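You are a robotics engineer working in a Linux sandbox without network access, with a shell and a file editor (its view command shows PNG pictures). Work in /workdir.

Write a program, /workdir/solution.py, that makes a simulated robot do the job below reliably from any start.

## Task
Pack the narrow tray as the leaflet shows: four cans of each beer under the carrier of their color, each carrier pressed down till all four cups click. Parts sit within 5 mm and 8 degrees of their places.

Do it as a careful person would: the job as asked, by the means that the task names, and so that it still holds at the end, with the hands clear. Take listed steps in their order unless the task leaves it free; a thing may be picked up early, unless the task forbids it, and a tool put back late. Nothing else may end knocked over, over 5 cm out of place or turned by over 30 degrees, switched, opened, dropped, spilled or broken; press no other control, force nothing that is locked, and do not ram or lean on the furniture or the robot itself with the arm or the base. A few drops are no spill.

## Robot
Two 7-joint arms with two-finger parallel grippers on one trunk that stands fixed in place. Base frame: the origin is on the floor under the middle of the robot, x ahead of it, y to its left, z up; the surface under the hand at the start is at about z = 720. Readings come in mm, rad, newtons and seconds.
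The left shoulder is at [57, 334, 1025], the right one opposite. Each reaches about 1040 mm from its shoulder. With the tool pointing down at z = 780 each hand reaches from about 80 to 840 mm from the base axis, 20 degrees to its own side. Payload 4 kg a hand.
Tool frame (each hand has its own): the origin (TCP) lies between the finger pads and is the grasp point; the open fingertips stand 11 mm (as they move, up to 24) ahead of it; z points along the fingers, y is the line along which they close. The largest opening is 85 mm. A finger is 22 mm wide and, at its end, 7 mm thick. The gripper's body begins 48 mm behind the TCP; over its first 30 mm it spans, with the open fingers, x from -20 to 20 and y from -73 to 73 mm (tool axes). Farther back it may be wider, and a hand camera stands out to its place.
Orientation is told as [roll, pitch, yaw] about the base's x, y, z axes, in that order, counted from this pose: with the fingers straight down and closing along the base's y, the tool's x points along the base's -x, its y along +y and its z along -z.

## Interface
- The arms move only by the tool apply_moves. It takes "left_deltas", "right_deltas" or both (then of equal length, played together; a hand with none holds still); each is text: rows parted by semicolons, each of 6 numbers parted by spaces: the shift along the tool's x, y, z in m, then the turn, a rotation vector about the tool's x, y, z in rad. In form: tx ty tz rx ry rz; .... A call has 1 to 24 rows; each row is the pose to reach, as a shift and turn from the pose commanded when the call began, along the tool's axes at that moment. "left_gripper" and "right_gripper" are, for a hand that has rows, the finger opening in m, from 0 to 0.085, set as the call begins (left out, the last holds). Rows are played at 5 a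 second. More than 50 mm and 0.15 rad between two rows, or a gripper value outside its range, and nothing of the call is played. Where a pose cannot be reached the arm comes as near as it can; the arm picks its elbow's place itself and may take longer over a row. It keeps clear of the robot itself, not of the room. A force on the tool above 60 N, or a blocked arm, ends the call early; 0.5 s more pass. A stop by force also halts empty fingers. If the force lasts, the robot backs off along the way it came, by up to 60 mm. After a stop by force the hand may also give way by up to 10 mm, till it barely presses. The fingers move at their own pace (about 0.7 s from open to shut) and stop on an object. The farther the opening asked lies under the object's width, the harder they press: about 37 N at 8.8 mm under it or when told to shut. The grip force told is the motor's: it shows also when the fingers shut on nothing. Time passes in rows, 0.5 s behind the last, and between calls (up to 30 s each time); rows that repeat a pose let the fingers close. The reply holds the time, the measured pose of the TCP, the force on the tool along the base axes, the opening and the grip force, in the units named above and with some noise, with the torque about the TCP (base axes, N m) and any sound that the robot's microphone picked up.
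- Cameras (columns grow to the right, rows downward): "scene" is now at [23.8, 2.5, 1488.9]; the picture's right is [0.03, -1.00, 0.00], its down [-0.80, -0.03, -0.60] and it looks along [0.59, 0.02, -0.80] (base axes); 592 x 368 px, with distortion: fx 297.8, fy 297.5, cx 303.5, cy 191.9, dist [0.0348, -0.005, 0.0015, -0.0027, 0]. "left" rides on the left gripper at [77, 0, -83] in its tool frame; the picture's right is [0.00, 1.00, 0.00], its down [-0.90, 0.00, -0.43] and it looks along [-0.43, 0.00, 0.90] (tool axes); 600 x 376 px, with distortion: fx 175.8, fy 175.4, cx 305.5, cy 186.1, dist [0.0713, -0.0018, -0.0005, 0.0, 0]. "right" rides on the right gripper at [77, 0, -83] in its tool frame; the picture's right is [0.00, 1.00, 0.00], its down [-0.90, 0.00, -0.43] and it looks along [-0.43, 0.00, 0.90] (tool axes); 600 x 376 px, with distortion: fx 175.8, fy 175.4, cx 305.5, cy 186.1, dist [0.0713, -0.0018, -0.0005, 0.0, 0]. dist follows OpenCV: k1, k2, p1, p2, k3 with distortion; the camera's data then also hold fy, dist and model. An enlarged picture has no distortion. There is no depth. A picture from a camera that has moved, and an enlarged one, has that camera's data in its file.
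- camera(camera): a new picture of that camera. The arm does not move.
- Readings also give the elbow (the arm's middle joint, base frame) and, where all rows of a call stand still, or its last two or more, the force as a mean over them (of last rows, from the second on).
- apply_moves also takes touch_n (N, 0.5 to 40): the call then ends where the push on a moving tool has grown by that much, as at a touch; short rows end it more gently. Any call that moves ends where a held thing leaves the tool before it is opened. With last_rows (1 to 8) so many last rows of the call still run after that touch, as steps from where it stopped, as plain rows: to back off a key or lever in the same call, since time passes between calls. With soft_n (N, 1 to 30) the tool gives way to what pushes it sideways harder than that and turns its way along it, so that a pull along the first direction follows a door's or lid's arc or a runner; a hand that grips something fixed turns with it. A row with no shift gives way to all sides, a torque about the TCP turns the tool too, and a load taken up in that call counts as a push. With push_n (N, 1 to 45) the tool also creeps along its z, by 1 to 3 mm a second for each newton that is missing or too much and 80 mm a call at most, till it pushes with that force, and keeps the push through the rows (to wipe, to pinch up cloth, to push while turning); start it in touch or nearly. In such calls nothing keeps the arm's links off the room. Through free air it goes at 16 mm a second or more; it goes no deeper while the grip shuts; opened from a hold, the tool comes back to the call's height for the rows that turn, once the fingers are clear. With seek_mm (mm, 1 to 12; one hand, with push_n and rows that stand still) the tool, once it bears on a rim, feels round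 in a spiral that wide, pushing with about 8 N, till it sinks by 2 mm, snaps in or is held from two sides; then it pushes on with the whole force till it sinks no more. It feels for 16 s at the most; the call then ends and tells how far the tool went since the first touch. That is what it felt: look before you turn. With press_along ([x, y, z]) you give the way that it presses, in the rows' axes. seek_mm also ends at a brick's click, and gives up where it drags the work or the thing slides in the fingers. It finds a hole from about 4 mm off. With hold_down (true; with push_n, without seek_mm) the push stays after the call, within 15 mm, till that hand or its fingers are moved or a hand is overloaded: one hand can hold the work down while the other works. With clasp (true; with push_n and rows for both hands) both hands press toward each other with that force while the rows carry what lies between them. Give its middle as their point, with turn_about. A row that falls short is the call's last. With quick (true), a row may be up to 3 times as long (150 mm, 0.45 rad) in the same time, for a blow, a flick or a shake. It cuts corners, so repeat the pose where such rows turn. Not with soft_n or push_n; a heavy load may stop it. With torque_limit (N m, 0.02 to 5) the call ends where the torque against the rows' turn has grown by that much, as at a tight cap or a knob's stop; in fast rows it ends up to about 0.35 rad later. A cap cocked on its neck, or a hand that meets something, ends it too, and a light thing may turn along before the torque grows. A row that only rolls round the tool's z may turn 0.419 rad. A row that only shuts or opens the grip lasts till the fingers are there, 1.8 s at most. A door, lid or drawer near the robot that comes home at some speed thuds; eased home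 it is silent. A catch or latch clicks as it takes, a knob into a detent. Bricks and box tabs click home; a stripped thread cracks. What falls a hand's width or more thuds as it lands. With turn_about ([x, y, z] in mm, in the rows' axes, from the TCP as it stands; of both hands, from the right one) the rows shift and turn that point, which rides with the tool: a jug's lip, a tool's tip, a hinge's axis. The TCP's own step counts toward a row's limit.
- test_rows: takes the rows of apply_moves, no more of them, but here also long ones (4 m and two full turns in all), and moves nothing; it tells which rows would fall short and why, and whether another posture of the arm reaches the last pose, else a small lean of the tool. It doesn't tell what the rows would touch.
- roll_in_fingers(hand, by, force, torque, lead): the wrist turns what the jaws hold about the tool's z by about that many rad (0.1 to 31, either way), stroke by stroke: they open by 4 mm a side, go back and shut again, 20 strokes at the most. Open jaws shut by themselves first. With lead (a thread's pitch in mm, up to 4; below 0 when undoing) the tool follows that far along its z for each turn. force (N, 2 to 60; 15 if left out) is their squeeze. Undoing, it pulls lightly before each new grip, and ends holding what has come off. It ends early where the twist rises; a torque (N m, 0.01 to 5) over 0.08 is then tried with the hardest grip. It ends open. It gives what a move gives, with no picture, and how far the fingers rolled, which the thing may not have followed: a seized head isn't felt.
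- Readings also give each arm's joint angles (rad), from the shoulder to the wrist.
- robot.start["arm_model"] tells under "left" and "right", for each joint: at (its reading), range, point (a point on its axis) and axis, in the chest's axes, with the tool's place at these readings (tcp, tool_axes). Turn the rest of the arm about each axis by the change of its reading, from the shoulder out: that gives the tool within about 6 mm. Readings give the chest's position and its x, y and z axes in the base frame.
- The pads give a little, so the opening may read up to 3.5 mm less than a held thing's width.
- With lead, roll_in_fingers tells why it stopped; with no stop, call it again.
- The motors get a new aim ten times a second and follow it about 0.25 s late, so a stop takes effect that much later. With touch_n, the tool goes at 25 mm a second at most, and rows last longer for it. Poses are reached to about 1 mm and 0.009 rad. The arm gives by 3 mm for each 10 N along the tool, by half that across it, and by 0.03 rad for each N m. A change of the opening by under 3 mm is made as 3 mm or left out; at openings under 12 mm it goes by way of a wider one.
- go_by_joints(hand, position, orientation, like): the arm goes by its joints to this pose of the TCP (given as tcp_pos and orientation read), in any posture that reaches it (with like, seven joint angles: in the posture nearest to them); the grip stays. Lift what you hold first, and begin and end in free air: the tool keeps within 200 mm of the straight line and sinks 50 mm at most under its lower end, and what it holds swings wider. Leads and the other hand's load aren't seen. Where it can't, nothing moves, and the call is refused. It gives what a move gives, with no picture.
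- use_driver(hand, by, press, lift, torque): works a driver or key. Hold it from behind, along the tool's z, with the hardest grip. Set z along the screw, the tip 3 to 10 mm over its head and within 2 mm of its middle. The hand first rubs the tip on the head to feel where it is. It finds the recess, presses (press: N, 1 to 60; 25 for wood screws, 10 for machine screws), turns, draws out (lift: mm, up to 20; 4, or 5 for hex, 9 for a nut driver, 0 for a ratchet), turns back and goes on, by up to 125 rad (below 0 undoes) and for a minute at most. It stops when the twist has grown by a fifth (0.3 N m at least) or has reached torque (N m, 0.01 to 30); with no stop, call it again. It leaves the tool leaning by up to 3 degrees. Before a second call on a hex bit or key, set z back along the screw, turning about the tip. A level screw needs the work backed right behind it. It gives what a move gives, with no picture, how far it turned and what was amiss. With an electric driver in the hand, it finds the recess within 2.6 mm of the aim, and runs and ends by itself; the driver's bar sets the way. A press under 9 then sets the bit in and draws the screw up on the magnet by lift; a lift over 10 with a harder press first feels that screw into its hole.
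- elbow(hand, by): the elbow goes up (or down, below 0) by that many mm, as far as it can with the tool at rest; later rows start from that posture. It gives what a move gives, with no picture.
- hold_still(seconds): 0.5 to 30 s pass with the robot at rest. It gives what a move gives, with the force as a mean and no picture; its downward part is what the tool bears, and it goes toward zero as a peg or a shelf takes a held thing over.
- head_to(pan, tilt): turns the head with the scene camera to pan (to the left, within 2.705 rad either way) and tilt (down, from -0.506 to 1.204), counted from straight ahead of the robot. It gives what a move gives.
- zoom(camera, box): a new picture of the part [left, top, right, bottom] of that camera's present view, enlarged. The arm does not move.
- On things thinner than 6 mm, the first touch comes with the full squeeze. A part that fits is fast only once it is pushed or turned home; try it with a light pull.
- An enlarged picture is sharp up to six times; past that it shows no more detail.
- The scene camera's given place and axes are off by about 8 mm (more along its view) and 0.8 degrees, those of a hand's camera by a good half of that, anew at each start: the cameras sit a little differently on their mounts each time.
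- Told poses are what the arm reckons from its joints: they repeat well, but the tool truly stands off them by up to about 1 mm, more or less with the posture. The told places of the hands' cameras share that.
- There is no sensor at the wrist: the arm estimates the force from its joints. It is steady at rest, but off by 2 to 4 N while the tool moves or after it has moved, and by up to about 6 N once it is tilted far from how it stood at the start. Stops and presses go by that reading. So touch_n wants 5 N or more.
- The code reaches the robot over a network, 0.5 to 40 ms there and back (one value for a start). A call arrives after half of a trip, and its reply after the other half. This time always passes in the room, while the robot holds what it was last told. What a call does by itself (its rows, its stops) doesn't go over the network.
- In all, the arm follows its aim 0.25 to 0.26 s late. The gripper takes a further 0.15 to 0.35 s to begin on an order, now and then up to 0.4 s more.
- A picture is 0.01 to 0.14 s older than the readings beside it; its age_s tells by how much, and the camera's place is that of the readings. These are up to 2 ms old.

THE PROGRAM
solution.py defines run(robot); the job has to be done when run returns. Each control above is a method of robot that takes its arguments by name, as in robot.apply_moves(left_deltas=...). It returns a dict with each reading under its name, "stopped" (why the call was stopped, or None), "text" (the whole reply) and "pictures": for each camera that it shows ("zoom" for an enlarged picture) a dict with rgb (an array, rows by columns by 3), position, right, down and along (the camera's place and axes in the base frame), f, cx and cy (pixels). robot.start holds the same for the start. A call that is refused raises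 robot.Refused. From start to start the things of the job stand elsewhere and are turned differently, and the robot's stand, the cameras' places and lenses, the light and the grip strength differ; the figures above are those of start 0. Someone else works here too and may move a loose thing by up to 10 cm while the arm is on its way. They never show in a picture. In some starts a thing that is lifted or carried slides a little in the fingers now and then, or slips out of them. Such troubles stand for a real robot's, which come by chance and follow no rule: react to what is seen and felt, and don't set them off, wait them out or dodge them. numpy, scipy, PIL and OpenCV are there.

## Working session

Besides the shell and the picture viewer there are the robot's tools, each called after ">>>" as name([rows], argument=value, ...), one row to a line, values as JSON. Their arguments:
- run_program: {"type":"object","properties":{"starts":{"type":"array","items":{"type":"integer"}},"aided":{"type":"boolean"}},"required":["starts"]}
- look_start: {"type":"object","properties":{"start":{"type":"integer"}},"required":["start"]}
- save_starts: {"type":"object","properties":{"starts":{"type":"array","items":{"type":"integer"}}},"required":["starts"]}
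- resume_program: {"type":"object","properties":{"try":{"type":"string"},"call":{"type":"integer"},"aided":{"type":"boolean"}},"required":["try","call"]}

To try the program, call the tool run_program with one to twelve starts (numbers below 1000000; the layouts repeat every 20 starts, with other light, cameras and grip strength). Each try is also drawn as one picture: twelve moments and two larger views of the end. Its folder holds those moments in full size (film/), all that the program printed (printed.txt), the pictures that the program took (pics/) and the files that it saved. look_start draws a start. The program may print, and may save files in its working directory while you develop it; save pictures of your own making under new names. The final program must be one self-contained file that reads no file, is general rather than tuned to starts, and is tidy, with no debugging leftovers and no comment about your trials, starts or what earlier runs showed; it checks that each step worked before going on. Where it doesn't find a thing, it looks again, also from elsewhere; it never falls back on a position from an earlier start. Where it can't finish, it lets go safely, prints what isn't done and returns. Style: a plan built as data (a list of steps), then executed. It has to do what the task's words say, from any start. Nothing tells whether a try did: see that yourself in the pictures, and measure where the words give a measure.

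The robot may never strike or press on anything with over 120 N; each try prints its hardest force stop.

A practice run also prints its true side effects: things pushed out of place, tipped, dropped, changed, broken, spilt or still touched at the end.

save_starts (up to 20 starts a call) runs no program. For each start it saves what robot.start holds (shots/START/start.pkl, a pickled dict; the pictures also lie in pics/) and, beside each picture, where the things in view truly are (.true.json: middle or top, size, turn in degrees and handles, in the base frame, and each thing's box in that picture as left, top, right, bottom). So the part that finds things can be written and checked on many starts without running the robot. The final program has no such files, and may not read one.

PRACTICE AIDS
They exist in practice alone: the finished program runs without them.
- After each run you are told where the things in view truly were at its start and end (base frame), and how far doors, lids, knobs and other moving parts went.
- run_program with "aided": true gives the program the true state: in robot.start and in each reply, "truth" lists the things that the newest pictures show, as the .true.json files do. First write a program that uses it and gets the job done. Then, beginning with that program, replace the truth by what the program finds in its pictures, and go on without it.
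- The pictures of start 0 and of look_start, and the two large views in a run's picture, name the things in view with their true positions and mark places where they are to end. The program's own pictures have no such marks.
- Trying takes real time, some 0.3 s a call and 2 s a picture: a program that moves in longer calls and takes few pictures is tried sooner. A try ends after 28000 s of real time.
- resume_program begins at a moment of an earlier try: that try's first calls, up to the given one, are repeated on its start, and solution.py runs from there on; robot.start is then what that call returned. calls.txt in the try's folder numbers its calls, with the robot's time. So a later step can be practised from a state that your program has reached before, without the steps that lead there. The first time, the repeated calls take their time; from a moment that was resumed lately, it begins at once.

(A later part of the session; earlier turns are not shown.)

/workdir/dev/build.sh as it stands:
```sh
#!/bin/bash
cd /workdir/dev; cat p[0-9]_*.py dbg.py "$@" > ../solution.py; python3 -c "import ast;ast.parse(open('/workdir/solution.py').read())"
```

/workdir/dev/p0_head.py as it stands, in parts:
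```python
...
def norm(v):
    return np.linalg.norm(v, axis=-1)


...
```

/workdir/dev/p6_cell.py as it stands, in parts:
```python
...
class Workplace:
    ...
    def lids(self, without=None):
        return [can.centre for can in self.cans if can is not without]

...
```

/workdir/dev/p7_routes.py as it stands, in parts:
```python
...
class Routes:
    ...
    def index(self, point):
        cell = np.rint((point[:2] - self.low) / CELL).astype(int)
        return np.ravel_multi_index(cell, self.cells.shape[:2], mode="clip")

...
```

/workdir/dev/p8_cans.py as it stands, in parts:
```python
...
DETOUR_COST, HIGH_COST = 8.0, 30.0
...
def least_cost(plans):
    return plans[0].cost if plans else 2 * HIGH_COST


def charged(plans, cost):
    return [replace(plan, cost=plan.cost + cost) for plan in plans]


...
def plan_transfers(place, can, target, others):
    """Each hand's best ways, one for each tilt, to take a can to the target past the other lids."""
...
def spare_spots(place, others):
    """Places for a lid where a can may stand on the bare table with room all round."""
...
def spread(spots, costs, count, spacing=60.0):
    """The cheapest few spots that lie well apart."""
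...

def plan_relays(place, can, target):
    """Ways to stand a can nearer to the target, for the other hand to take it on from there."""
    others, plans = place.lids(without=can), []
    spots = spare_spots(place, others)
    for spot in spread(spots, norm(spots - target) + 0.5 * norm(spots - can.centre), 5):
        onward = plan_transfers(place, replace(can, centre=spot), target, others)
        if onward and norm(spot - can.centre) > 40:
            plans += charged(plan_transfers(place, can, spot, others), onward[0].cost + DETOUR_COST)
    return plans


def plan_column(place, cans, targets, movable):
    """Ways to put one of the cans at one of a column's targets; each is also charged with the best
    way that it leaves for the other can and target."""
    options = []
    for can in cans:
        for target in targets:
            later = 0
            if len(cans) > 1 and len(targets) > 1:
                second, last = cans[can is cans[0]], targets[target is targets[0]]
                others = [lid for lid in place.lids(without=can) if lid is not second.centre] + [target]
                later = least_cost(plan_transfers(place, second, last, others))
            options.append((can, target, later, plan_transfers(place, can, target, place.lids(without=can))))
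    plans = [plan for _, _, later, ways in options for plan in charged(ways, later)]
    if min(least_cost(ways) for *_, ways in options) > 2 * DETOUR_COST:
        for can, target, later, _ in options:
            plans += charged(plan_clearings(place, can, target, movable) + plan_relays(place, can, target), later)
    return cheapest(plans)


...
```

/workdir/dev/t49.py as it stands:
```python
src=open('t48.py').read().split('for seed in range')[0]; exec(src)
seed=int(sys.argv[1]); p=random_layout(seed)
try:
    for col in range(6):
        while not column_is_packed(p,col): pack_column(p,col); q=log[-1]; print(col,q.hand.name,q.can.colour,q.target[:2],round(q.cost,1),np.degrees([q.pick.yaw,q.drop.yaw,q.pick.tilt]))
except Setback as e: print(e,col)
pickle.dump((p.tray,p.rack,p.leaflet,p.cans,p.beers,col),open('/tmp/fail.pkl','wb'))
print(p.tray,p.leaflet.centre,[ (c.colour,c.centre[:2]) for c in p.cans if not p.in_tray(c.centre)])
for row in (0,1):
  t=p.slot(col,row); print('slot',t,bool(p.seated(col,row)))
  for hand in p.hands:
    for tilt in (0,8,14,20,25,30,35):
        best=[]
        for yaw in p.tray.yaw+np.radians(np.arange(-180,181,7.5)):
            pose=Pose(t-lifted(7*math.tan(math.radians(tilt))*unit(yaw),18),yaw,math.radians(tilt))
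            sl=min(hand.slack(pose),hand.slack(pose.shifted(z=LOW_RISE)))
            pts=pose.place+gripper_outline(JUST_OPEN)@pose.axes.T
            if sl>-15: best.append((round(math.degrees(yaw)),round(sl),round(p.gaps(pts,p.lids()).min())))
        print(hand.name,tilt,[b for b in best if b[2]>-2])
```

```bash
cd /workdir/dev; python3 - <<'E'
s=open('p8_cans.py').read()
a=s.index("def plan_relays"); b=s.index("def plan_column")
s=s[:a]+'''def plan_relays(place, can, target):
    """Ways to stand a can nearer to the target, to take it on from there with another hand or tilt."""
    others, plans = place.lids(without=can), []
    spots = spare_spots(place, others)
    spots = spots[norm(spots - target) < norm(can.centre - target) - 40]
    for weight in (0.0, 1.0):
        for spot in spread(spots, norm(spots - target) + weight * norm(spots - can.centre), 4):
            onward = plan_transfers(place, replace(can, centre=spot), target, others)
            plans += charged(plan_transfers(place, can, spot, others), least_cost(onward) + DETOUR_COST)
    return plans


'''+s[b:]
open('p8_cans.py','w').write(s)
E
export OMP_NUM_THREADS=1 OPENBLAS_NUM_THREADS=1; python3 t49.py 9 | head -15; ./build.sh; nohup python3 t48.py 13 30 > /tmp/a.txt 2>&1 &
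```

```text
0 left orange [523.04 337.36] 39.6 [8.88 8.88 0.  ]
0 left white [623.88 128.03] 2.5 [16.38 -6.12  0.  ]
0 left white [557.69 117.68] 1.5 [ 16.38 -13.62   0.  ]
1 right white [634.23  61.83] 6.9 [-13.62  53.88   8.  ]
1 right white [568.03  51.49] 3.2 [-28.62  53.88   0.  ]
2 left orange [578.37 -14.71] 9.9 [ 23.88 -51.12   8.  ]
2 left orange [644.57  -4.37] 6.5 [  8.88 -36.12   8.  ]
3 right orange [654.92 -70.56] 5.3 [-21.12 -51.12   8.  ]
3 right orange [588.72 -80.91] 2.5 [-21.12 -36.12   0.  ]
4 left blue [ 665.26 -136.76] 65.5 [  8.88 -58.62  25.  ]
4 right blue [ 718.04 -292.64] 15.1 [46.38 -6.12 25.  ]
4 right blue [ 599.06 -147.1 ] 2.7 [ -6.12 -36.12   0.  ]
5 right blue [ 675.6  -202.96] 3.8 [-21.12 -43.62   0.  ]
5 right blue [ 609.41 -213.3 ] 2.0 [-13.62 -36.12   0.  ]
Frame(centre=array([616.64, -42.64, 779.2 ]), yaw=0.1550042730707225) [801.01  36.65 723.  ] []
```

>>> run_program(starts=[80,81,82,83,84,85,86,87])

```text
start 80: the program ran to its end; ended at 790 s after 577 calls; force stops 0; side effects: none; picture: runs/046_start80/film.png
truly, at the start (base frame, mm): 
truly, at the end (base frame, mm): narrow can tray middle [581.0, 7.0, 750.0], turned -87.0 degrees; orange can carrier middle [574.0, 140.0, 883.0], turned -86.0 degrees; blue can carrier middle [582.0, 7.0, 883.0], turned -86.0 degrees; white can carrier middle [589.0, -126.0, 883.0], turned -86.0 degrees; amber ale can middle [605.0, 176.0, 802.0], turned -11.0 degrees; amber ale can middle [538.0, 171.0, 802.0], turned -139.0 degrees; amber ale can middle [610.0, 109.0, 802.0], turned 42.0 degrees; amber ale can middle [543.0, 104.0, 802.0], turned 54.0 degrees; pale ale can middle [613.0, 42.0, 802.0], turned 71.0 degrees; pale ale can middle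 [547.0, 37.0, 802.0], turned -9.0 degrees; pale ale can middle [551.0, -29.0, 802.0], turned 112.0 degrees; pale ale can middle [618.0, -24.0, 802.0], turned 32.0 degrees; wheat beer can middle [553.0, -95.0, 802.0], turned -80.0 degrees; wheat beer can middle [620.0, -90.0, 802.0], turned 150.0 degrees; wheat beer can middle [558.0, -161.0, 802.0], turned -165.0 degrees; wheat beer can middle [625.0, -157.0, 802.0], turned 111.0 degrees
.88 -1.41 -0.95] 0.091 [0.21 0.07] 0.764
 laid True [-1.08 -0.61 -0.21] [ 1.46 -0.2 ]
survey carriers w[403.4 175.4 752.1] yaw 0.1 lean 0.2 0.89 b[577.9   8.1 885.4] yaw 3.4 lean 0.1 0.86 o[571.5 140.3 884.4] yaw 4.3 lean 0.1 0.85
survey full [579.93   7.35 779.62] 3.081 8 o[-0.7  0.2] o[-0.8 -1.2] o[0.6 0.1] o[ 0.5 -1.3] b[ 0.3 -0.1] b[ 0.1 -0.4] b[-0.2  1.3] b[0.4 0.2] w[-0.3  1.2] w[-0.8 -0.2] w[ 0.8 -0.5] w[ 0.1 -0.3]
press left blue [0. 8.] t 638.8
  REPLY t=680.9 heard: snap
  cup 28.0 [ 0.29 -0.5   0.63] [ 0.69 -0.6   0.13] 1
  REPLY t=688.9 heard: snap
  cup 28.0 [ 0.08 -0.29  0.83] [-0.32 -0.39 -0.17] 2
  REPLY t=696.9 heard: snap, snap
  cup 28.0 [ 0.37 -0.11  0.83] [ 0.87 -0.91 -0.37] 4
  cup 28.0 [-0.01 -0.31 -0.47] [ 0.39 -0.51 -0.57] 4
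survey carriers w[403.5 175.3 752.2] yaw 0.0 lean 0.1 0.90 b[579.2   6.1 885.1] yaw 3.9 lean 0.0 0.89 o[572.4 139.8 884. ] yaw 4.2 lean 0.1 0.84
survey full [580.61   6.48 779.62] 3.096 12 o[-0.8  0.5] o[-0.9 -0.9] o[0.6 0.4] o[ 0.4 -1. ] b[0.1 0.2] b[-0.2 -0.7] b[ 1. -0.] b[ 0.7 -0.9] w[-0.5  1.3] w[-1.1  0.2] w[ 0.5 -0.1] w[-0.1  0.1]
lay right white [403.5  175.28 752.23] [ 587.55 -126.96  884.52] [ 0.    3.7  15.02] t 668.0
short [-4.85  0.21 -0.35] 4.863 [ 0.01 -0.    0.  ] [ 0.67  0.98 -0.91  1.32  1.05  1.24  1.42]
 sighted [ 0.78 -0.56 -2.08] 0.058 0.116 0.891
 held [-0.06 -0.06  0.1 ] 0.294 [-0.12 -0.03] 0.697
 laid True [-1.18  0.3  -0.66] [ 1.46 -0.2 ]
survey carriers b[579.5   6.2 884.6] yaw 3.9 lean 0.1 0.86 w[ 586.5 -126.2  884.2] yaw 3.9 lean 0.3 0.87 o[573.1 140.  883.2] yaw 4.3 lean 0.2 0.83
survey full [580.56   6.54 779.62] 3.076 8 o[-0.7  0.5] o[-0.9 -1. ] o[0.5 0.4] o[ 0.4 -1. ] b[0.  0.2] b[-0.2 -0.8] b[1.  0.1] b[ 0.8 -0.9] w[-0.5  1.3] w[-1.1  0.2] w[ 0.5 -0.1] w[-0.1  0.1]
press right white [0. 0.] t 747.8
  REPLY t=760.2 heard: snap
  cup 28.0 [0.27 0.82 0.33] [ 0.97  1.22 -0.27] 1
  REPLY t=768.0 heard: snap
  cup 28.0 [0.14 0.53 0.63] [ 0.84  1.33 -0.67] 2
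  REPLY t=775.7 heard: snap, snap
  cup 28.0 [ 0.63 -0.21  0.53] [ 1.13 -0.71 -0.87] 4
  cup 28.0 [-0.04  0.28 -0.87] [ 0.46  0.18 -0.87] 4
survey carriers b[579.4   6.9 885.2] yaw 4.1 lean 0.1 0.87 w[ 588.6 -125.5  882.8] yaw 4.3 lean 0.2 0.84 o[572.6 140.4 884. ] yaw 4.3 lean 0.1 0.82
survey full [581.     7.45 779.62] 3.235 12 o[-0.6  0.1] o[-0.7 -1.3] o[ 0.6 -0.1] o[ 0.5 -1.4] b[-0.1  0.1] b[-0.2 -0.9] b[ 0.9 -0.1] b[ 0.7 -1.1] w[-0.8  1.5] w[-0.9  0.3] w[0.4 1.5] w[0.2 0.4]
The tray is packed and all twelve cups have clicked.

start 81: the program ran to its end; ended at 781 s after 560 calls; force stops 0; side effects: none; picture: runs/046_start81/film.png
truly, at the start (base frame, mm): 
truly, at the end (base frame, mm): narrow can tray middle [495.0, 33.0, 750.0], turned 81.0 degrees; orange can carrier middle [518.0, 165.0, 883.0], turned -98.0 degrees; blue can carrier middle [497.0, 32.0, 883.0], turned -99.0 degrees; white can carrier middle [476.0, -99.0, 883.0], turned -99.0 degrees; amber ale can middle [489.0, 203.0, 802.0], turned -17.0 degrees; amber ale can middle [555.0, 193.0, 802.0], turned -102.0 degrees; amber ale can middle [546.0, 127.0, 802.0], turned 23.0 degrees; amber ale can middle [480.0, 137.0, 802.0], turned 28.0 degrees; pale ale can middle [535.0, 60.0, 802.0], turned 73.0 degrees; pale ale can middle [469.0, 70.0, 802.0], turned 0.0 degrees; pale ale can middle [524.0, -6.0, 802.0], turned 97.0 degrees; pale ale can middle [459.0, 4.0, 802.0], turned 47.0 degrees; wheat beer can middle [448.0, -61.0, 802.0], turned -172.0 degrees; wheat beer can middle [514.0, -71.0, 802.0], turned -167.0 degrees; wheat beer can middle [503.0, -137.0, 802.0], turned -126.0 degrees; wheat beer can middle [437.0, -127.0, 802.0], turned 57.0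 degrees
702
 laid True [ 0.22 -0.62  0.5 ] [-0.1  0.8]
survey carriers w[305.4 175.6 750.6] yaw -0.2 lean 0.6 0.95 b[493.4  33.1 884.9] yaw -8.8 lean 0.3 0.86 o[516.8 165.3 882.2] yaw -8.6 lean 0.3 0.78
survey full [494.7   33.07 778.99] -9.102 8 o[ 0.2 -0.5] o[0.4 0.2] o[ 0.9 -0.4] o[1.1 0.3] b[-0.6 -0.7] b[0.6 1. ] b[0.4 0.7] b[ 0.6 -0.1] w[-0.8  0.8] w[ 0.1 -0.3] w[-0.7 -0.2] w[ 0.4 -0.3]
press left blue [0. 0.] t 644.6
  REPLY t=657.2 heard: snap
  cup 28.0 [ 0.56 -0.5   1.47] [ 1.86 -0.9   1.07] 1
  REPLY t=664.7 heard: snap
  cup 28.0 [ 0.48 -0.04  1.37] [ 0.78 -0.44  0.57] 2
  REPLY t=672.2 heard: snap, snap
  cup 28.0 [0.52 0.09 1.47] [ 0.32 -1.21  0.07] 4
  cup 28.0 [ 0.09 -0.57  0.37] [ 0.09 -0.87  0.27] 4
survey carriers w[305.1 175.4 751.4] yaw -0.1 lean 0.3 0.95 b[495.   31.5 883.6] yaw -8.7 lean 0.4 0.83 o[516.9 164.7 882.7] yaw -8.6 lean 0.3 0.82
survey full [495.29  32.16 778.99] -9.118 12 o[-0. -0.] o[0.1 0.7] o[0.8 0.1] o[1.  0.8] b[ 0.2 -0.8] b[ 0.6 -0.2] b[ 0.7 -0.8] b[ 1.2 -0.3] w[-1.1  0.7] w[-0.1  0.1] w[-1.   0.2] w[0.2 0.1]
lay left white [305.11 175.36 751.41] [473.61 -99.8  883.89] [ 0.   -9.07  0.26] t 685.0
 sighted [-0.06  0.22 -0.68] 0.175 0.188 0.884
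 held [-0.55  0.52 -0.53] 0.158 [-0.47 -0.46] 0.636
 laid True [-0.27 -1.13  0.23] [-0.1  0.8]
survey carriers b[496.1  31.4 882.3] yaw -8.7 lean 0.5 0.82 o[517.8 164.8 881.6] yaw -8.6 lean 0.4 0.83 w[472.7 -99.7 884.3] yaw -9.2 lean 0.3 0.93
survey full [495.39  31.98 778.99] -9.093 8 o[ 0.  -0.1] o[0.2 0.6] o[0.7 0.1] o[0.9 0.8] b[ 0.3 -0.8] b[ 0.7 -0.2] b[ 0.7 -0.8] b[ 1.1 -0.2] w[-1.1  0.7] w[-0.1  0.1] w[-1.   0.2] w[0.2 0.1]
press right white [0. 0.] t 541.0
  REPLY t=729.2 heard: snap
  cup 28.0 [ 0.04 -0.56  1.47] [1.24 0.84 1.07] 1
  REPLY t=736.7 heard: snap
  cup 28.0 [0.79 0.4  1.67] [0.09 0.7  0.47] 2
  cup 28.0 [0.53 0.15 1.67] [ 0.93 -0.15  1.67] 2
  cup 28.0 [ 0.08 -0.11  1.67] [ 0.98 -0.51  1.47] 2
  cup 40.0 [ 0.74 -0.06  0.67] [1.64 0.64 0.77] 2
  cup 40.0 [0.19 0.3  0.77] [0.49 1.   0.57] 2
  REPLY t=774.4 heard: snap, snap
  cup 40.0 [ 0.33 -0.45  1.77] [ 0.63 -0.65  0.37] 4
survey carriers b[496.   32.7 883.5] yaw -8.7 lean 0.3 0.81 o[518.2 165.8 881.8] yaw -8.6 lean 0.4 0.82 w[475.6 -98.  882.7] yaw -8.8 lean 0.4 0.85
survey full [496.54  33.45 778.99] -8.849 12 o[ 0.2 -0.5] o[0.4 0. ] o[ 0.7 -0.3] o[0.9 0.1] b[ 0.1 -0.7] b[ 0.5 -0.4] b[ 0.2 -0.8] b[ 0.7 -0.6] w[-0.5  0.9] w[-0.1  1. ] w[-0.4  0.9] w[-0.1  0.9]
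The tray is packed and all twelve cups have clicked.

start 82: the program ran to its end; ended at 904 s after 624 calls; force stops 0; side effects: none; picture: runs/046_start82/film.png
truly, at the start (base frame, mm): 
truly, at the end (base frame, mm): narrow can tray middle [621.0, -21.0, 750.0], turned -92.0 degrees; orange can carrier middle [626.0, 112.0, 883.0], turned -91.0 degrees; blue can carrier middle [623.0, -21.0, 883.0], turned -92.0 degrees; white can carrier middle [618.0, -155.0, 883.0], turned -92.0 degrees; amber ale can middle [594.0, 146.0, 802.0], turned -6.0 degrees; amber ale can middle [661.0, 145.0, 802.0], turned -148.0 degrees; amber ale can middle [659.0, 78.0, 802.0], turned 54.0 degrees; amber ale can middle [592.0, 80.0, 802.0], turned 61.0 degrees; pale ale can middle [591.0, 13.0, 802.0], turned -10.0 degrees; pale ale can middle [658.0, 11.0, 802.0], turned 25.0 degrees; pale ale can middle [655.0, -55.0, 802.0], turned 104.0 degrees; pale ale can middle [589.0, -53.0, 802.0], turned 38.0 degrees; wheat beer can middle [586.0, -121.0, 802.0], turned -111.0 degrees; wheat beer can middle [653.0, -123.0, 802.0], turned 88.0 degrees; wheat beer can middle [651.0, -190.0, 802.0], turned -155.0 degrees; wheat beer can middle [584.0, -188.0, 802.0], turned 62.0 degrees
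84  0.69] t 685.7
 sighted [-2.87  0.47  4.08] -0.053 0.095 0.808
 held [ 0.22  0.32 -0.08] -0.182 [-0.07 -0.19] 0.731
 laid True [-0.49 -0.68  0.37] [1.04 0.6 ]
survey carriers w[456.  124.9 749.2] yaw -0.1 lean 0.2 0.90 b[620.1 -22.5 884.1] yaw -2.5 lean 0.6 0.88 o[626.9 111.1 881.1] yaw -1.3 lean 0.2 0.83
survey full [620.85 -23.25 779.19] -1.944 8 o[-0.4 -0.4] o[-0.4  0.4] o[ 0.2 -0.2] o[0.2 0.6] b[1.3 1.9] b[ 0.5 -0.4] b[-0.8  0.6] b[1.2 0.6] w[-0.4  0.7] w[1.8 1.1] w[-0.3 -0.3] w[ 0.5 -0.2]
press right blue [22.5  8. ] t 783.5
  REPLY t=797.1 heard: snap
  cup 28.0 [0.81 0.39 0.87] [0.61 1.29 0.37] 1
  REPLY t=805.1 heard: snap
  cup 28.0 [0.14 0.13 1.17] [0.64 0.23 0.37] 2
  REPLY t=813.0 heard: snap, snap
  cup 28.0 [0.5  0.35 1.17] [ 1.4  -0.65 -0.23] 4
  cup 28.0 [ 0.08 -0.58 -0.13] [ 0.78 -0.48  0.07] 4
survey carriers w[455.9 124.8 749.3] yaw -0.1 lean 0.2 0.90 b[622.3 -21.7 882.8] yaw -2.0 lean 0.5 0.87 o[627.4 111.4 880.9] yaw -1.2 lean 0.2 0.80
survey full [621.38 -22.73 779.19] -1.89 12 o[-0.3 -0.5] o[-0.5  0.2] o[ 0.2 -0.4] o[-0.   0.4] b[1.1 1.1] b[0.5 1. ] b[1.3 1.1] b[0.7 1. ] w[-0.7  0.6] w[1.5 0.8] w[-0.6 -0.5] w[ 0.3 -0.4]
lay right white [455.91 124.82 749.34] [ 617.08 -156.54  884.09] [30.   28.05 15.11] t 826.2
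 sighted [-0.7  -0.34  1.2 ] 0.069 0.098 0.889
 held [ 1.77  0.2  -0.96] 8.152 [-0.81 -0.42] 0.751
 held [0.31 0.2  0.21] 0.148 [-0.03  0.11] 0.731
 laid True [-0.15 -0.02 -0.27] [1.04 0.6 ]
survey carriers w[ 616.4 -156.   883.6] yaw -1.9 lean 0.2 0.90 b[622.5 -21.6 882.5] yaw -2.0 lean 0.6 0.83 o[631.3 112.4 876.9] yaw -1.3 lean 0.7 0.85
survey full [621.29 -22.56 779.19] -1.916 8 o[-0.2 -0.7] o[-0.3  0.2] o[ 0.  -0.1] o[-0.1  0.7] b[1.1 1.1] b[0.5 0.9] b[1.3 1. ] b[0.8 0.9] w[-0.7  0.6] w[1.5 0.8] w[-0.6 -0.5] w[ 0.3 -0.4]
press right white [0. 0.] t 861.5
  REPLY t=874.0 heard: snap
  cup 28.0 [0.47 0.01 1.06] [0.87 0.71 0.66] 1
  REPLY t=882.0 heard: snap
  cup 28.0 [-0.27 -0.53  1.16] [0.53 0.87 0.36] 2
  REPLY t=889.7 heard: snap, snap
  cup 28.0 [0.47 0.03 1.16] [ 1.57 -0.77 -0.14] 4
  cup 28.0 [-0.09 -0.63  0.06] [ 0.21 -0.53  0.06] 4
survey carriers w[ 619.  -155.4  882. ] yaw -1.6 lean 0.1 0.89 b[623.4 -21.1 881.9] yaw -2.0 lean 0.5 0.83 o[628.9 112.2 879.5] yaw -1.1 lean 0.4 0.83
survey full [621.99 -21.88 779.19] -1.669 12 o[-0.1 -0.9] o[-0.2 -0.2] o[ 0.1 -0.6] o[-0.   0.1] b[1. 1.] b[0.4 0.6] b[0.9 1.1] b[0.4 0.7] w[0.2 0.6] w[0.2 0.6] w[0.3 0.7] w[0.3 0.7]
The tray is packed and all twelve cups have clicked.

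start 83: the program ran to its end; ended at 809 s after 578 calls; force stops 0; side effects: none; picture: runs/046_start83/film.png
truly, at the start (base frame, mm): 
truly, at the end (base frame, mm): narrow can tray middle [524.0, 97.0, 750.0], turned 105.0 degrees; orange can carrier middle [491.0, 225.0, 883.0], turned -75.0 degrees; blue can carrier middle [525.0, 96.0, 883.0], turned -74.0 degrees; white can carrier middle [559.0, -32.0, 883.0], turned -75.0 degrees; amber ale can middle [514.0, 266.0, 802.0], turned -20.0 degrees; amber ale can middle [450.0, 249.0, 802.0], turned -112.0 degrees; amber ale can middle [532.0, 202.0, 802.0], turned 96.0 degrees; amber ale can middle [468.0, 185.0, 802.0], turned 50.0 degrees; pale ale can middle [484.0, 119.0, 802.0], turned -24.0 degrees; pale ale can middle [548.0, 137.0, 802.0], turned -39.0 degrees; pale ale can middle [566.0, 73.0, 802.0], turned 115.0 degrees; pale ale can middle [502.0, 55.0, 802.0], turned -70.0 degrees; wheat beer can middle [518.0, -9.0, 802.0], turned -149.0 degrees; wheat beer can middle [583.0, 8.0, 802.0], turned 133.0 degrees; wheat beer can middle [536.0, -73.0, 802.0], turned -71.0 degrees; wheat beer can middle [600.0, -56.0, 802.0], turned 79.0 degrees
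 0.25 -0.01] 0.836
 held [ 0.39  0.27 -0.06] 0.072 [ 0.12 -0.06] 0.795
 laid True [-1.09 -0.31  0.1 ] [1.06 0.36]
survey carriers w[304.7 274.7 752. ] yaw -0.1 lean 0.4 0.88 b[520.9  97.2 886.3] yaw 15.4 lean 0.2 0.84 o[489.8 225.6 883.5] yaw 15.4 lean 0.3 0.81
survey full [523.86  96.77 779.11] 14.868 8 o[ 0.4 -0.3] o[ 0.3 -0.9] o[ 1.4 -0.3] o[ 1.2 -1. ] b[-0.1  0.6] b[-0.4  0.3] b[0.9 1.8] b[-0.   1.1] w[-0.1  0.4] w[0.1 0.2] w[0.6 0. ] w[0.1 0.2]
press left blue [0. 0.] t 696.6
  REPLY t=708.5 heard: snap
  cup 28.0 [0.19 0.18 1.35] [ 1.19 -0.42  0.65] 1
  REPLY t=715.8 heard: snap
  cup 28.0 [0.48 0.47 1.35] [1.08 0.07 0.35] 2
  REPLY t=723.3 heard: snap, snap
  cup 28.0 [ 0.3  -0.63  1.45] [ 0.1  -1.63  0.15] 4
  cup 28.0 [ 0.2  -0.32  0.35] [ 0.3  -0.52  0.25] 4
survey carriers w[304.7 274.8 751.8] yaw -0.1 lean 0.4 0.87 b[523.3  95.7 884.4] yaw 15.6 lean 0.4 0.83 o[489.6 224.9 884.3] yaw 15.3 lean 0.3 0.85
survey full [524.52  95.96 779.11] 14.867 12 o[0.3 0.2] o[ 0.2 -0.3] o[1.3 0.1] o[ 1.1 -0.4] b[-0.1  0.5] b[-0.3 -0.4] b[1.1 0.3] b[ 0.9 -0.6] w[-0.3  0.9] w[-0.1  0.7] w[0.3 0.5] w[-0.   0.7]
lay right white [304.73 274.76 751.83] [558.68 -32.89 884.01] [ 7.5  22.62 15.07] t 605.5
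short [1.95 1.26 3.64] 4.318 [-0.01 -0.01  0.01] [ 0.98  1.03 -0.79  1.06  0.95  1.29  1.5 ]
 sighted [ 0.7  -0.17 -1.42] 0.155 0.047 0.887
 held [0.23 0.05 0.39] -0.014 [-0.37 -0.11] 0.79
 laid True [-0.82 -0.58 -0.04] [0.91 0.75]
survey carriers b[522.8  95.7 885.1] yaw 15.7 lean 0.3 0.83 w[557.5 -32.7 884.2] yaw 15.1 lean 0.3 0.87 o[490.2 225.3 883.6] yaw 15.4 lean 0.2 0.86
survey full [524.59  96.05 779.11] 14.867 8 o[0.4 0.2] o[ 0.3 -0.4] o[1.2 0.2] o[ 1.1 -0.4] b[-0.1  0.6] b[-0.4 -0.4] b[1.2 0.3] b[ 0.8 -0.7] w[-0.3  0.9] w[-0.1  0.7] w[0.3 0.5] w[-0.   0.7]
press right white [0. 0.] t 766.1
  REPLY t=779.2 heard: snap
  cup 28.0 [0.48 0.56 1.15] [1.28 1.46 0.45] 1
  REPLY t=787.0 heard: snap
  cup 28.0 [0.59 0.73 1.35] [0.59 0.73 0.15] 2
  REPLY t=794.5 heard: snap, snap
  cup 28.0 [ 0.81 -0.16  1.35] [ 0.61 -0.26  0.05] 4
  cup 28.0 [-0.29  0.46 -0.05] [ 0.31  0.56 -0.15] 4
survey carriers b[523.8  96.5 884.5] yaw 15.6 lean 0.4 0.85 w[559.2 -31.7 883.4] yaw 15.2 lean 0.2 0.85 o[490.6 225.7 883.4] yaw 15.4 lean 0.2 0.84
survey full [525.2   96.77 779.11] 15.074 12 o[ 0.5 -0.1] o[ 0.4 -0.5] o[ 1.2 -0.2] o[ 1.  -0.6] b[-0.2  0.4] b[-0.4 -0.2] b[0.8 0.2] b[ 0.5 -0.4] w[0.1 1. ] w[-0.1  0.9] w[0.4 0.9] w[0.2 0.8]
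The tray is packed and all twelve cups have clicked.

start 84: the program ran to its end; ended at 802 s after 589 calls; force stops 0; side effects: none; picture: runs/046_start84/film.png
truly, at the start (base frame, mm): 
truly, at the end (base frame, mm): narrow can tray middle [581.0, -89.0, 750.0], turned -90.0 degrees; orange can carrier middle [580.0, 45.0, 883.0], turned -90.0 degrees; blue can carrier middle [582.0, -89.0, 883.0], turned -90.0 degrees; white can carrier middle [582.0, -223.0, 883.0], turned -89.0 degrees; amber ale can middle [547.0, 78.0, 802.0], turned -7.0 degrees; amber ale can middle [614.0, 78.0, 802.0], turned -124.0 degrees; amber ale can middle [547.0, 11.0, 802.0], turned 55.0 degrees; amber ale can middle [614.0, 11.0, 802.0], turned -34.0 degrees; pale ale can middle [616.0, -56.0, 802.0], turned -53.0 degrees; pale ale can middle [549.0, -56.0, 802.0], turned -78.0 degrees; pale ale can middle [549.0, -122.0, 802.0], turned 114.0 degrees; pale ale can middle [615.0, -122.0, 802.0], turned -94.0 degrees; wheat beer can middle [549.0, -190.0, 802.0], turned 127.0 degrees; wheat beer can middle [615.0, -189.0, 802.0], turned 108.0 degrees; wheat beer can middle [549.0, -256.0, 802.0], turned -113.0 degrees; wheat beer can middle [616.0, -256.0, 802.0], turned 57.0 degrees
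253.86  750.25] [580.07 -89.18 884.21] [ 0.   -0.6   0.44] t 622.2
 sighted [-0.66 -0.71  1.19] -0.234 0.063 0.838
 held [ 0.15 -0.57 -0.54] 0.078 [-0.24 -0.27] 0.709
 laid True [-0.82 -0.85  0.5 ] [0.53 0.05]
survey carriers w[403.5  76.1 752.2] yaw 0.0 lean 0.2 0.93 b[577.8 -88.5 885.9] yaw -0.4 lean 0.1 0.82 o[578.2  44.8 883.8] yaw 0.3 lean 0.1 0.83
survey full [579.9  -89.45 779.31] 0.118 8 o[-0.4  0.5] o[-0.6  0.3] o[-0.3  0.3] o[-0.5  0.2] b[0.3 0.8] b[0.4 0.4] b[0.4 0.5] b[-0.2 -0.3] w[-1.1  0.4] w[-0.3 -0.5] w[-0.8  0.1] w[ 1.  -0.1]
press right blue [0. 0.] t 695.0
  REPLY t=707.6 heard: snap
  cup 28.0 [0.63 0.59 1.25] [0.63 1.09 0.65] 1
  REPLY t=715.2 heard: snap
  cup 28.0 [ 0.73 -0.04  1.55] [0.93 0.56 0.45] 2
  REPLY t=722.5 heard: snap, snap
  cup 28.0 [0.45 0.66 1.35] [1.05 0.46 0.05] 4
  cup 28.0 [-0.55 -0.31  0.15] [0.05 0.09 0.05] 4
survey carriers w[403.4  76.1 752.2] yaw 0.1 lean 0.2 0.92 b[579.7 -87.9 884.5] yaw -0.0 lean 0.0 0.80 o[579.   45.2 883.4] yaw 0.3 lean 0.1 0.88
survey full [580.54 -88.86 779.31] 0.139 12 o[-0.7  0.3] o[-0.8  0. ] o[-0.5  0.2] o[-0.7 -0. ] b[0.7 0.9] b[0.9 0.7] b[0.5 0.7] b[0.7 0.5] w[-1.3  0.2] w[-0.7 -0.7] w[-1.1 -0.2] w[ 0.6 -0.4]
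lay right white [403.43  76.1  752.24] [ 580.26 -223.1   884.21] [0.   0.56 0.17] t 734.8
 sighted [ 0.74 -0.59 -1.26] -0.061 0.165 0.866
 held [ 0.12  0.74 -0.78] 0.087 [-0.15 -0.21] 0.762
 laid True [-0.28 -0.05 -0.21] [0.53 0.05]
survey carriers b[580.  -87.9 884.2] yaw 0.0 lean 0.0 0.79 w[ 579.5 -222.3  884.6] yaw 0.7 lean 0.1 0.86 o[578.8  45.2 883.7] yaw 0.3 lean 0.1 0.87
survey full [580.6  -88.86 779.31] 0.144 8 o[-0.6  0.2] o[-0.8  0.1] o[-0.5  0.1] o[-0.7 -0. ] b[0.9 0.7] b[0.7 0.9] b[0.7 0.6] b[0.5 0.7] w[-1.3  0.2] w[-0.7 -0.7] w[-1.1 -0.2] w[ 0.6 -0.4]
press right white [0. 0.] t 762.6
  REPLY t=774.0 heard: snap
  cup 28.0 [ 0.53 -0.16  1.25] [2.03 0.74 0.65] 1
  REPLY t=781.3 heard: snap
  cup 28.0 [ 0.23 -0.13  1.25] [0.63 0.87 0.45] 2
  REPLY t=788.6 heard: snap, snap
  cup 28.0 [ 0.   -0.44  1.35] [ 0.8  -1.14 -0.15] 4
  cup 28.0 [ 0.21 -0.36  0.25] [ 0.31 -0.16  0.25] 4
survey carriers b[580.1 -87.7 884.4] yaw -0.0 lean 0.0 0.81 w[ 580.7 -221.4  883.8] yaw 0.6 lean 0.0 0.84 o[578.7  45.4 883.9] yaw 0.3 lean 0.1 0.87
survey full [581.18 -88.25 779.31] 0.366 12 o[-0.4 -0.2] o[-0.7 -0.2] o[-0.5 -0.3] o[-0.8 -0.3] b[0.5 0.7] b[0.7 0.2] b[0.1 0.5] b[0.2 0. ] w[-0.5  0.7] w[-0.6  0.4] w[-0.1  0.6] w[-0.2  0.3]
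The tray is packed and all twelve cups have clicked.

start 85: the program ran to its end; ended at 791 s after 580 calls; force stops 0; side effects: none; picture: runs/046_start85/film.png
truly, at the start (base frame, mm): 
truly, at the end (base frame, mm): narrow can tray middle [541.0, -24.0, 750.0], turned -87.0 degrees; orange can carrier middle [535.0, 109.0, 883.0], turned -87.0 degrees; blue can carrier middle [542.0, -23.0, 883.0], turned -87.0 degrees; white can carrier middle [549.0, -157.0, 883.0], turned -87.0 degrees; amber ale can middle [567.0, 144.0, 802.0], turned -14.0 degrees; amber ale can middle [500.0, 141.0, 802.0], turned -165.0 degrees; amber ale can middle [504.0, 74.0, 802.0], turned 51.0 degrees; amber ale can middle [571.0, 78.0, 802.0], turned -41.0 degrees; pale ale can middle [507.0, 8.0, 802.0], turned 56.0 degrees; pale ale can middle [573.0, 12.0, 802.0], turned -61.0 degrees; pale ale can middle [510.0, -58.0, 802.0], turned 116.0 degrees; pale ale can middle [577.0, -55.0, 802.0], turned 61.0 degrees; wheat beer can middle [513.0, -126.0, 802.0], turned -88.0 degrees; wheat beer can middle [580.0, -122.0, 802.0], turned 132.0 degrees; wheat beer can middle [517.0, -193.0, 802.0], turned -146.0 degrees; wheat beer can middle [584.0, -189.0, 802.0], turned 7.0 degrees
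.745
 laid True [0.1  0.02 2.35] [ 0.01 -0.18]
short [-1.6 -0.9 -3.2] 3.69 [0.   0.   0.01] [-1.4   0.51 -1.48  1.49  0.5   1.59  2.88]
survey carriers w[354.9 125.7 751.3] yaw 0.1 lean 0.2 0.94 b[540.6 -22.7 886.3] yaw 3.6 lean 2.0 0.89 o[535.6 109.7 881.6] yaw 3.3 lean 0.2 0.82
survey full [540.69 -24.15 779.1 ] 2.723 8 o[0.2 0.1] o[ 0.1 -0.7] o[0.8 0.2] o[ 0.7 -0.5] b[1.5 0.6] b[0.4 0.1] b[-1.2  2. ] b[-0.1 -0.8] w[0.1 1.6] w[ 0.5 -0.1] w[-0.3  0.1] w[ 0.8 -0.5]
press right blue [0. 0.] t 672.8
  REPLY t=686.1 heard: snap
  cup 28.0 [0.32 0.02 1.95] [1.32 0.32 0.75] 1
  REPLY t=693.8 heard: snap
  cup 28.0 [0.24 0.21 1.65] [0.64 0.81 0.65] 2
  REPLY t=701.3 heard: snap, snap
  cup 28.0 [0.55 0.04 1.45] [1.05 0.04 0.35] 4
  cup 28.0 [-0.37 -0.65  0.25] [ 0.53 -0.55  0.35] 4
survey carriers w[355.2 125.9 750.4] yaw 0.0 lean 0.3 0.92 b[540.8 -22.2 883.4] yaw 3.1 lean 0.1 0.87 o[536.4 110.3 881.2] yaw 3.1 lean 0.2 0.83
survey full [541.17 -23.33 779.1 ] 2.727 12 o[ 0.2 -0.3] o[ 0.1 -0.8] o[ 0.6 -0.2] o[ 0.6 -0.7] b[0.2 1.4] b[0.1 0.9] b[0.7 1.3] b[0.5 0.8] w[0.1 1.2] w[ 0.3 -0.4] w[-0.5 -0.3] w[ 0.7 -0.8]
lay right white [355.24 125.92 750.37] [ 547.68 -157.27  884.  ] [0.   3.1  8.29] t 713.8
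short [ 2.58 -0.58 -3.03] 4.025 [-0.    0.01 -0.01] [ 0.61  0.87 -0.85  1.5   0.87  1.11  1.45]
 sighted [-0.88 -0.2  -1.12] 0.134 0.32 0.91
 held [-0.02 -0.08 -1.84] -0.041 [ 0.04 -0.36] 0.679
 laid True [-0.06 -0.57 -0.99] [ 0.01 -0.18]
survey carriers b[540.6 -22.1 883.8] yaw 3.1 lean 0.1 0.86 w[ 548.4 -156.6  883.2] yaw 3.5 lean 0.2 0.85 o[536.5 110.4 881.1] yaw 3.2 lean 0.3 0.83
survey full [541.25 -23.26 779.1 ] 2.763 8 o[ 0.2 -0.2] o[ 0.1 -0.8] o[ 0.6 -0.1] o[ 0.6 -0.7] b[0.2 1.3] b[0.1 0.9] b[0.7 1.2] b[0.6 0.8] w[0.1 1.2] w[ 0.3 -0.4] w[-0.5 -0.3] w[ 0.7 -0.8]
press right white [0. 0.] t 750.0
  REPLY t=762.1 heard: snap
  cup 28.0 [ 0.06 -0.11  1.45] [1.36 0.69 0.95] 1
  REPLY t=769.5 heard: snap
  cup 28.0 [0.56 0.31 1.65] [0.76 1.01 0.75] 2
  REPLY t=776.6 heard: snap, snap
  cup 28.0 [-0.26 -0.3   1.45] [ 0.54 -0.6   0.65] 4
  cup 28.0 [0.24 0.28 0.45] [0.24 0.48 0.35] 4
survey carriers b[541.  -21.9 883.5] yaw 3.2 lean 0.1 0.87 w[ 549.6 -156.1  881.9] yaw 3.5 lean 0.2 0.82 o[536.3 110.6 881.5] yaw 3.1 lean 0.2 0.83
survey full [541.79 -22.66 779.1 ] 2.974 12 o[ 0.4 -0.7] o[ 0.4 -0.9] o[ 0.6 -0.6] o[ 0.6 -0.8] b[-0.   0.9] b[-0.2  0.6] b[0.3 0.8] b[0.2 0.5] w[0.1 0.8] w[-0.   0.2] w[0.7 0.8] w[0.6 0.3]
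The tray is packed and all twelve cups have clicked.

start 86: the program ran to its end; ended at 766 s after 566 calls; force stops 0; side effects: none; picture: runs/046_start86/film.png
truly, at the start (base frame, mm): 
truly, at the end (base frame, mm): narrow can tray middle [543.0, -30.0, 750.0], turned -91.0 degrees; orange can carrier middle [547.0, 104.0, 883.0], turned -90.0 degrees; blue can carrier middle [544.0, -29.0, 883.0], turned -90.0 degrees; white can carrier middle [543.0, -163.0, 883.0], turned -90.0 degrees; amber ale can middle [513.0, 138.0, 802.0], turned -18.0 degrees; amber ale can middle [580.0, 137.0, 802.0], turned -105.0 degrees; amber ale can middle [580.0, 71.0, 802.0], turned 38.0 degrees; amber ale can middle [513.0, 71.0, 802.0], turned 42.0 degrees; pale ale can middle [511.0, 4.0, 802.0], turned 27.0 degrees; pale ale can middle [578.0, 4.0, 802.0], turned 48.0 degrees; pale ale can middle [511.0, -63.0, 802.0], turned 116.0 degrees; pale ale can middle [578.0, -62.0, 802.0], turned 40.0 degrees; wheat beer can middle [576.0, -130.0, 802.0], turned 163.0 degrees; wheat beer can middle [509.0, -130.0, 802.0], turned -141.0 degrees; wheat beer can middle [509.0, -196.0, 802.0], turned -127.0 degrees; wheat beer can middle [576.0, -197.0, 802.0], turned 76.0 degrees
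-0.35]
short [-2.   -0.9  -3.15] 3.837 [-0.   -0.    0.01] [-1.39  0.51 -1.48  1.49  0.5   1.59  2.88]
survey carriers w[355.6 125.  750.6] yaw 0.1 lean 0.4 0.96 b[542.1 -30.3 883.9] yaw -0.1 lean 0.1 0.84 o[546.3 103.6 881.8] yaw -0.3 lean 0.1 0.82
survey full [543.46 -30.3  778.75] -0.734 8 o[ 0.5 -0.5] o[0.6 0. ] o[ 0.9 -0.4] o[1.  0.1] b[-1.2  0.1] b[ 0.7 -0.5] b[0.8 0.7] b[-0.2 -1. ] w[-0.6 -0. ] w[0.3 0.7] w[0.5 0.3] w[-0.4  0.5]
press right blue [0. 0.] t 648.7
  REPLY t=662.0 heard: snap
  cup 28.0 [ 0.15 -0.58  2.01] [2.85 1.62 1.21] 1
  REPLY t=669.5 heard: snap
  cup 28.0 [0.55 0.08 2.21] [0.55 0.98 1.21] 2
  REPLY t=676.8 heard: snap, snap
  cup 28.0 [ 0.19 -0.52  2.11] [ 0.69 -1.12  0.71] 4
  cup 28.0 [0.29 0.12 0.81] [0.69 0.52 0.91] 4
short [-2.8  -0.5  -4.95] 5.707 [-0.    0.01  0.01] [-1.42  0.54 -1.54  1.51  0.53  1.59  2.84]
survey carriers w[355.3 125.  751.1] yaw 0.1 lean 0.2 0.95 b[543.5 -28.9 883. ] yaw 0.1 lean 0.2 0.82 o[546.9 104.  881.6] yaw -0.4 lean 0.1 0.79
survey full [543.99 -29.5  778.75] -0.732 12 o[ 0.5 -0.8] o[ 0.5 -0.4] o[ 0.9 -0.7] o[ 0.8 -0.3] b[-0.1  1.1] b[-0.3  0.1] b[0.7 1. ] b[0.5 0. ] w[-0.7 -0.3] w[0.1 0.4] w[ 0.4 -0. ] w[-0.6  0.1]
lay right white [355.31 124.97 751.14] [ 542.07 -163.42  883.65] [ 0.   -0.52  8.14] t 691.2
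 sighted [-0.55  1.34 -1.66] 0.02 0.146 0.917
 held [-0.32  1.32 -1.03] -0.24 [-0.19 -0.01] 0.705
 laid True [-1.42  0.97 -0.69] [ 1.53 -0.35]
survey carriers b[543.3 -29.  883.4] yaw 0.1 lean 0.2 0.80 o[546.5 103.9 882.3] yaw -0.5 lean 0.1 0.81 w[ 543.2 -163.3  881.3] yaw -0.4 lean 0.3 0.85
survey full [544.12 -29.57 778.75] -0.737 8 o[ 0.5 -0.7] o[ 0.5 -0.4] o[ 0.8 -0.6] o[ 0.8 -0.4] b[-0.1  1. ] b[-0.3  0.1] b[0.8 0.9] b[ 0.6 -0.1] w[-0.7 -0.3] w[0.1 0.4] w[ 0.4 -0. ] w[-0.6  0.1]
press right white [0. 0.] t 725.4
  REPLY t=737.4 heard: snap
  cup 28.0 [ 0.45 -0.04  1.91] [0.95 1.16 1.01] 1
  REPLY t=744.9 heard: snap
  cup 28.0 [0.25 0.13 2.01] [0.55 0.53 1.01] 2
  REPLY t=752.0 heard: snap, snap
  cup 28.0 [-0.23 -0.27  2.01] [1.27 0.03 0.61] 4
  cup 28.0 [-0.43 -1.14  0.71] [-0.03 -0.64  0.61] 4
survey carriers b[543.5 -28.6 883.5] yaw 0.2 lean 0.1 0.81 o[547.6 104.4 881.2] yaw -0.3 lean 0.1 0.81 w[ 544.2 -162.6  880.8] yaw 0.0 lean 0.4 0.87
survey full [544.5  -28.89 778.75] -0.627 12 o[ 0.6 -1.1] o[ 0.7 -0.8] o[ 0.9 -1. ] o[ 0.9 -0.7] b[-0.2  0.8] b[-0.5 -0.2] b[0.6 0.7] b[ 0.4 -0.3] w[-0.5  0.2] w[-0.3  0.9] w[0.1 0.5] w[0.2 1.1]
The tray is packed and all twelve cups have clicked.

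start 87: the program ran to its end; ended at 792 s after 579 calls; force stops 0; side effects: none; picture: runs/046_start87/film.png
truly, at the start (base frame, mm): 
truly, at the end (base frame, mm): narrow can tray middle [476.0, 50.0, 750.0], turned -86.0 degrees; orange can carrier middle [469.0, 183.0, 883.0], turned -86.0 degrees; blue can carrier middle [477.0, 49.0, 883.0], turned -86.0 degrees; white can carrier middle [485.0, -83.0, 883.0], turned -87.0 degrees; amber ale can middle [433.0, 214.0, 802.0], turned -4.0 degrees; amber ale can middle [500.0, 219.0, 802.0], turned -171.0 degrees; amber ale can middle [504.0, 153.0, 802.0], turned 31.0 degrees; amber ale can middle [438.0, 148.0, 802.0], turned 52.0 degrees; pale ale can middle [442.0, 80.0, 802.0], turned -31.0 degrees; pale ale can middle [508.0, 85.0, 802.0], turned 22.0 degrees; pale ale can middle [512.0, 18.0, 802.0], turned -157.0 degrees; pale ale can middle [446.0, 14.0, 802.0], turned 115.0 degrees; wheat beer can middle [516.0, -48.0, 802.0], turned 170.0 degrees; wheat beer can middle [449.0, -52.0, 802.0], turned 132.0 degrees; wheat beer can middle [520.0, -115.0, 802.0], turned -141.0 degrees; wheat beer can middle [453.0, -119.0, 802.0], turned 107.0 degrees
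 -0.01 -0.  ] [ 0.56  0.83 -0.87  1.58  0.7   1.07  1.51]
 sighted [-0.04 -1.32  2.57] -0.006 0.259 0.835
 held [ 0.46 -0.74 -0.92] 0.096 [-0.41  0.05] 0.762
 laid True [ 0.36 -0.37  0.19] [-0.97  0.44]
survey carriers w[304.9 225.  751.6] yaw -0.0 lean 0.1 0.91 b[473.6  50.2 884.9] yaw 3.4 lean 0.2 0.82 o[468.8 183.5 882. ] yaw 3.9 lean 0.2 0.85
survey full [475.7   49.66 779.31] 3.508 8 o[0.5 0. ] o[ 0.4 -0.5] o[0.8 0.1] o[ 0.8 -0.4] b[-1.4  0.2] b[-0.8  0.6] b[ 0.  -0.2] b[-0.4  1.8] w[0.7 0.7] w[-1.   1.6] w[-1.  -0.1] w[ 0.1 -0.2]
press left blue [0. 0.] t 676.5
  REPLY t=689.0 heard: snap
  cup 28.0 [ 0.32 -0.04  1.65] [ 1.62 -0.14  1.15] 1
  REPLY t=696.4 heard: snap
  cup 28.0 [ 0.4  -0.08  1.75] [ 0.3  -0.28  0.65] 2
  REPLY t=703.9 heard: snap, snap
  cup 28.0 [0.25 0.   1.85] [ 0.55 -1.1   0.45] 4
  cup 28.0 [-0.44  0.15  0.85] [ 0.46 -0.75  0.65] 4
survey carriers w[304.8 225.1 751.6] yaw -0.1 lean 0.0 0.89 b[475.7  48.8 883.6] yaw 3.5 lean 0.2 0.85 o[468.4 182.9 882.9] yaw 3.9 lean 0.1 0.84
survey full [476.36  48.96 779.31] 3.512 12 o[0.2 0.5] o[0.1 0. ] o[0.5 0.4] o[ 0.5 -0. ] b[ 0.  -0.1] b[ 0.1 -0. ] b[-0.2 -0.2] b[-0.1 -0.1] w[0.4 1. ] w[-1.3  1.7] w[-1.3  0.2] w[-0.2  0.1]
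lay right white [304.84 225.06 751.58] [483.9  -84.07 884.21] [0.   3.33 8.02] t 585.3
 sighted [ 0.65  0.33 -1.57] 0.122 0.077 0.903
 held [ 0.28  0.69 -0.71] 0.022 [-0.05  0.07] 0.729
 laid True [ 0.03  0.16 -0.71] [0.14 0.55]
survey carriers b[476.1  49.  883.1] yaw 3.5 lean 0.1 0.85 w[483.9 -83.7 883.3] yaw 3.4 lean 0.2 0.82 o[468.4 183.  882.8] yaw 3.8 lean 0.1 0.85
survey full [476.33  49.05 779.31] 3.512 8 o[0.2 0.4] o[ 0.1 -0. ] o[0.5 0.4] o[ 0.5 -0. ] b[ 0.  -0.1] b[ 0. -0.] b[-0.1 -0.1] b[-0.1 -0. ] w[0.4 1. ] w[-1.3  1.7] w[-1.3  0.2] w[-0.2  0.1]
press right white [0. 0.] t 751.8
  REPLY t=764.0 heard: snap
  cup 28.0 [-0.21  0.03  0.75] [0.69 0.93 0.15] 1
  REPLY t=771.2 heard: snap
  cup 28.0 [0.48 0.25 0.75] [ 0.28  0.95 -0.15] 2
  REPLY t=778.6 heard: snap, snap
  cup 28.0 [ 0.17 -0.46  0.95] [ 0.27 -1.06 -0.45] 4
  cup 28.0 [ 0.47 -0.38 -0.65] [ 0.87 -0.08 -0.75] 4
survey carriers b[476.   49.4 883.4] yaw 3.6 lean 0.3 0.85 w[484.5 -83.2 882.5] yaw 3.4 lean 0.1 0.79 o[468.8 183.5 882.6] yaw 3.8 lean 0.1 0.81
survey full [476.59  49.64 779.31] 3.558 12 o[0.2 0.2] o[ 0.2 -0.1] o[0.5 0.2] o[ 0.5 -0.1] b[ 0.  -0.1] b[ 0.  -0.1] b[-0.2 -0.2] b[-0.2 -0.2] w[-0.4  0.9] w[-0.5  1.1] w[-0.7  0.9] w[-0.8  1.1]
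The tray is packed and all twelve cups have clicked.
```

```bash
cd /workdir/runs; ls 046_start80; for r in 046_*; do echo $r; grep -h "Setback\|TRACE\|left the tool\|thud\|swing\|not in reach\|touched at" $r/printed.txt | cut -c1-170; done; cat /tmp/a.txt
```

```text
calls.txt
film
film.png
pics
printed.txt
solution.py
046_start80
not in reach left [ 25.53 -56.97   8.  ]
not in reach left [ 10.53 -56.97   8.  ]
046_start81
swing left [ 497.8  340.  1047. ] [-2.43 -0.63 -1.75  1.45 -0.62  1.56  1.17]
swing right [ 502.9 -311.8 1045.1] [-2.38 -0.64 -1.75  1.43 -0.63  1.58  1.18]
046_start82
not in reach left [ 20.74 -61.76  14.  ]
046_start83
swing left [ 399.7  500.1 1099.4] [ 0.21  0.19  0.85  1.53 -0.15  1.48 -2.7 ]
swing right [ 477.4 -202.3 1045. ] [-2.11 -0.6  -1.79  1.46 -0.58  1.54  1.15]
  REPLY t=303.4 stopped in row 15 (left hand): the held thing left the tool; the commanded pose is now the measured one
Setback while trying to stand two cans of their beer in column 3 of the tray: the left hand was stopped: stopped in row 15 (left hand): the held thing left the tool; the 
046_start84
046_start85
swing left [ 513.6  289.3 1047.5] [-2.34 -0.75 -1.62  1.39 -0.75  1.67  1.25]
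swing right [ 508.4 -368.2 1045.8] [-2.52 -0.68 -1.72  1.41 -0.67  1.61  1.2 ]
046_start86
swing left [ 550.3  275.1 1046.6] [-2.41 -0.81 -1.65  1.25 -0.82  1.73  1.22]
046_start87
swing left [ 461.2  389.5 1047.4] [-2.44 -0.67 -1.54  1.55 -0.67  1.6   1.28]
swing right [ 460.  -251.  1044.6] [-2.2  -0.45 -1.94  1.55 -0.42  1.43  1.02]
13 ok tray [616.  71.] 2 moves 12 high 0 maxtilt 20 t 33
14 ok tray [610. -28.] 2 moves 12 high 0 maxtilt 14 t 34
15 ok tray [585.  63.] -1 moves 12 high 0 maxtilt 14 t 37
16 ok tray [562. -14.] -3 moves 13 high 0 maxtilt 14 t 186
17 ok tray [612. -68.] 0 moves 12 high 0 maxtilt 14 t 31
18 ok tray [532.  43.] -13 moves 13 high 0 maxtilt 8 t 62
19 ok tray [536.  85.] -2 moves 12 high 0 maxtilt 14 t 39
20 ok tray [510.  -8.] -3 moves 12 high 0 maxtilt 8 t 42
21 ok tray [601.  21.] 2 moves 12 high 0 maxtilt 14 t 49
22 ok tray [526. -60.] -3 moves 12 high 0 maxtilt 14 t 60
23 ok tray [585.  28.] -3 moves 13 high 0 maxtilt 25 t 100
24 ok tray [519. -19.] 1 moves 12 high 0 maxtilt 8 t 40
25 ok tray [ 489. -100.] -2 moves 13 high 0 maxtilt 0 t 80
26 ok tray [548. -53.] 7 moves 12 high 0 maxtilt 14 t 35
27 ok tray [586. -37.] -3 moves 12 high 0 maxtilt 20 t 37
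28 ok tray [613.  77.] 2 moves 12 high 0 maxtilt 20 t 34
29 ok tray [469.   1.] -8 moves 12 high 0 maxtilt 8 t 51
```

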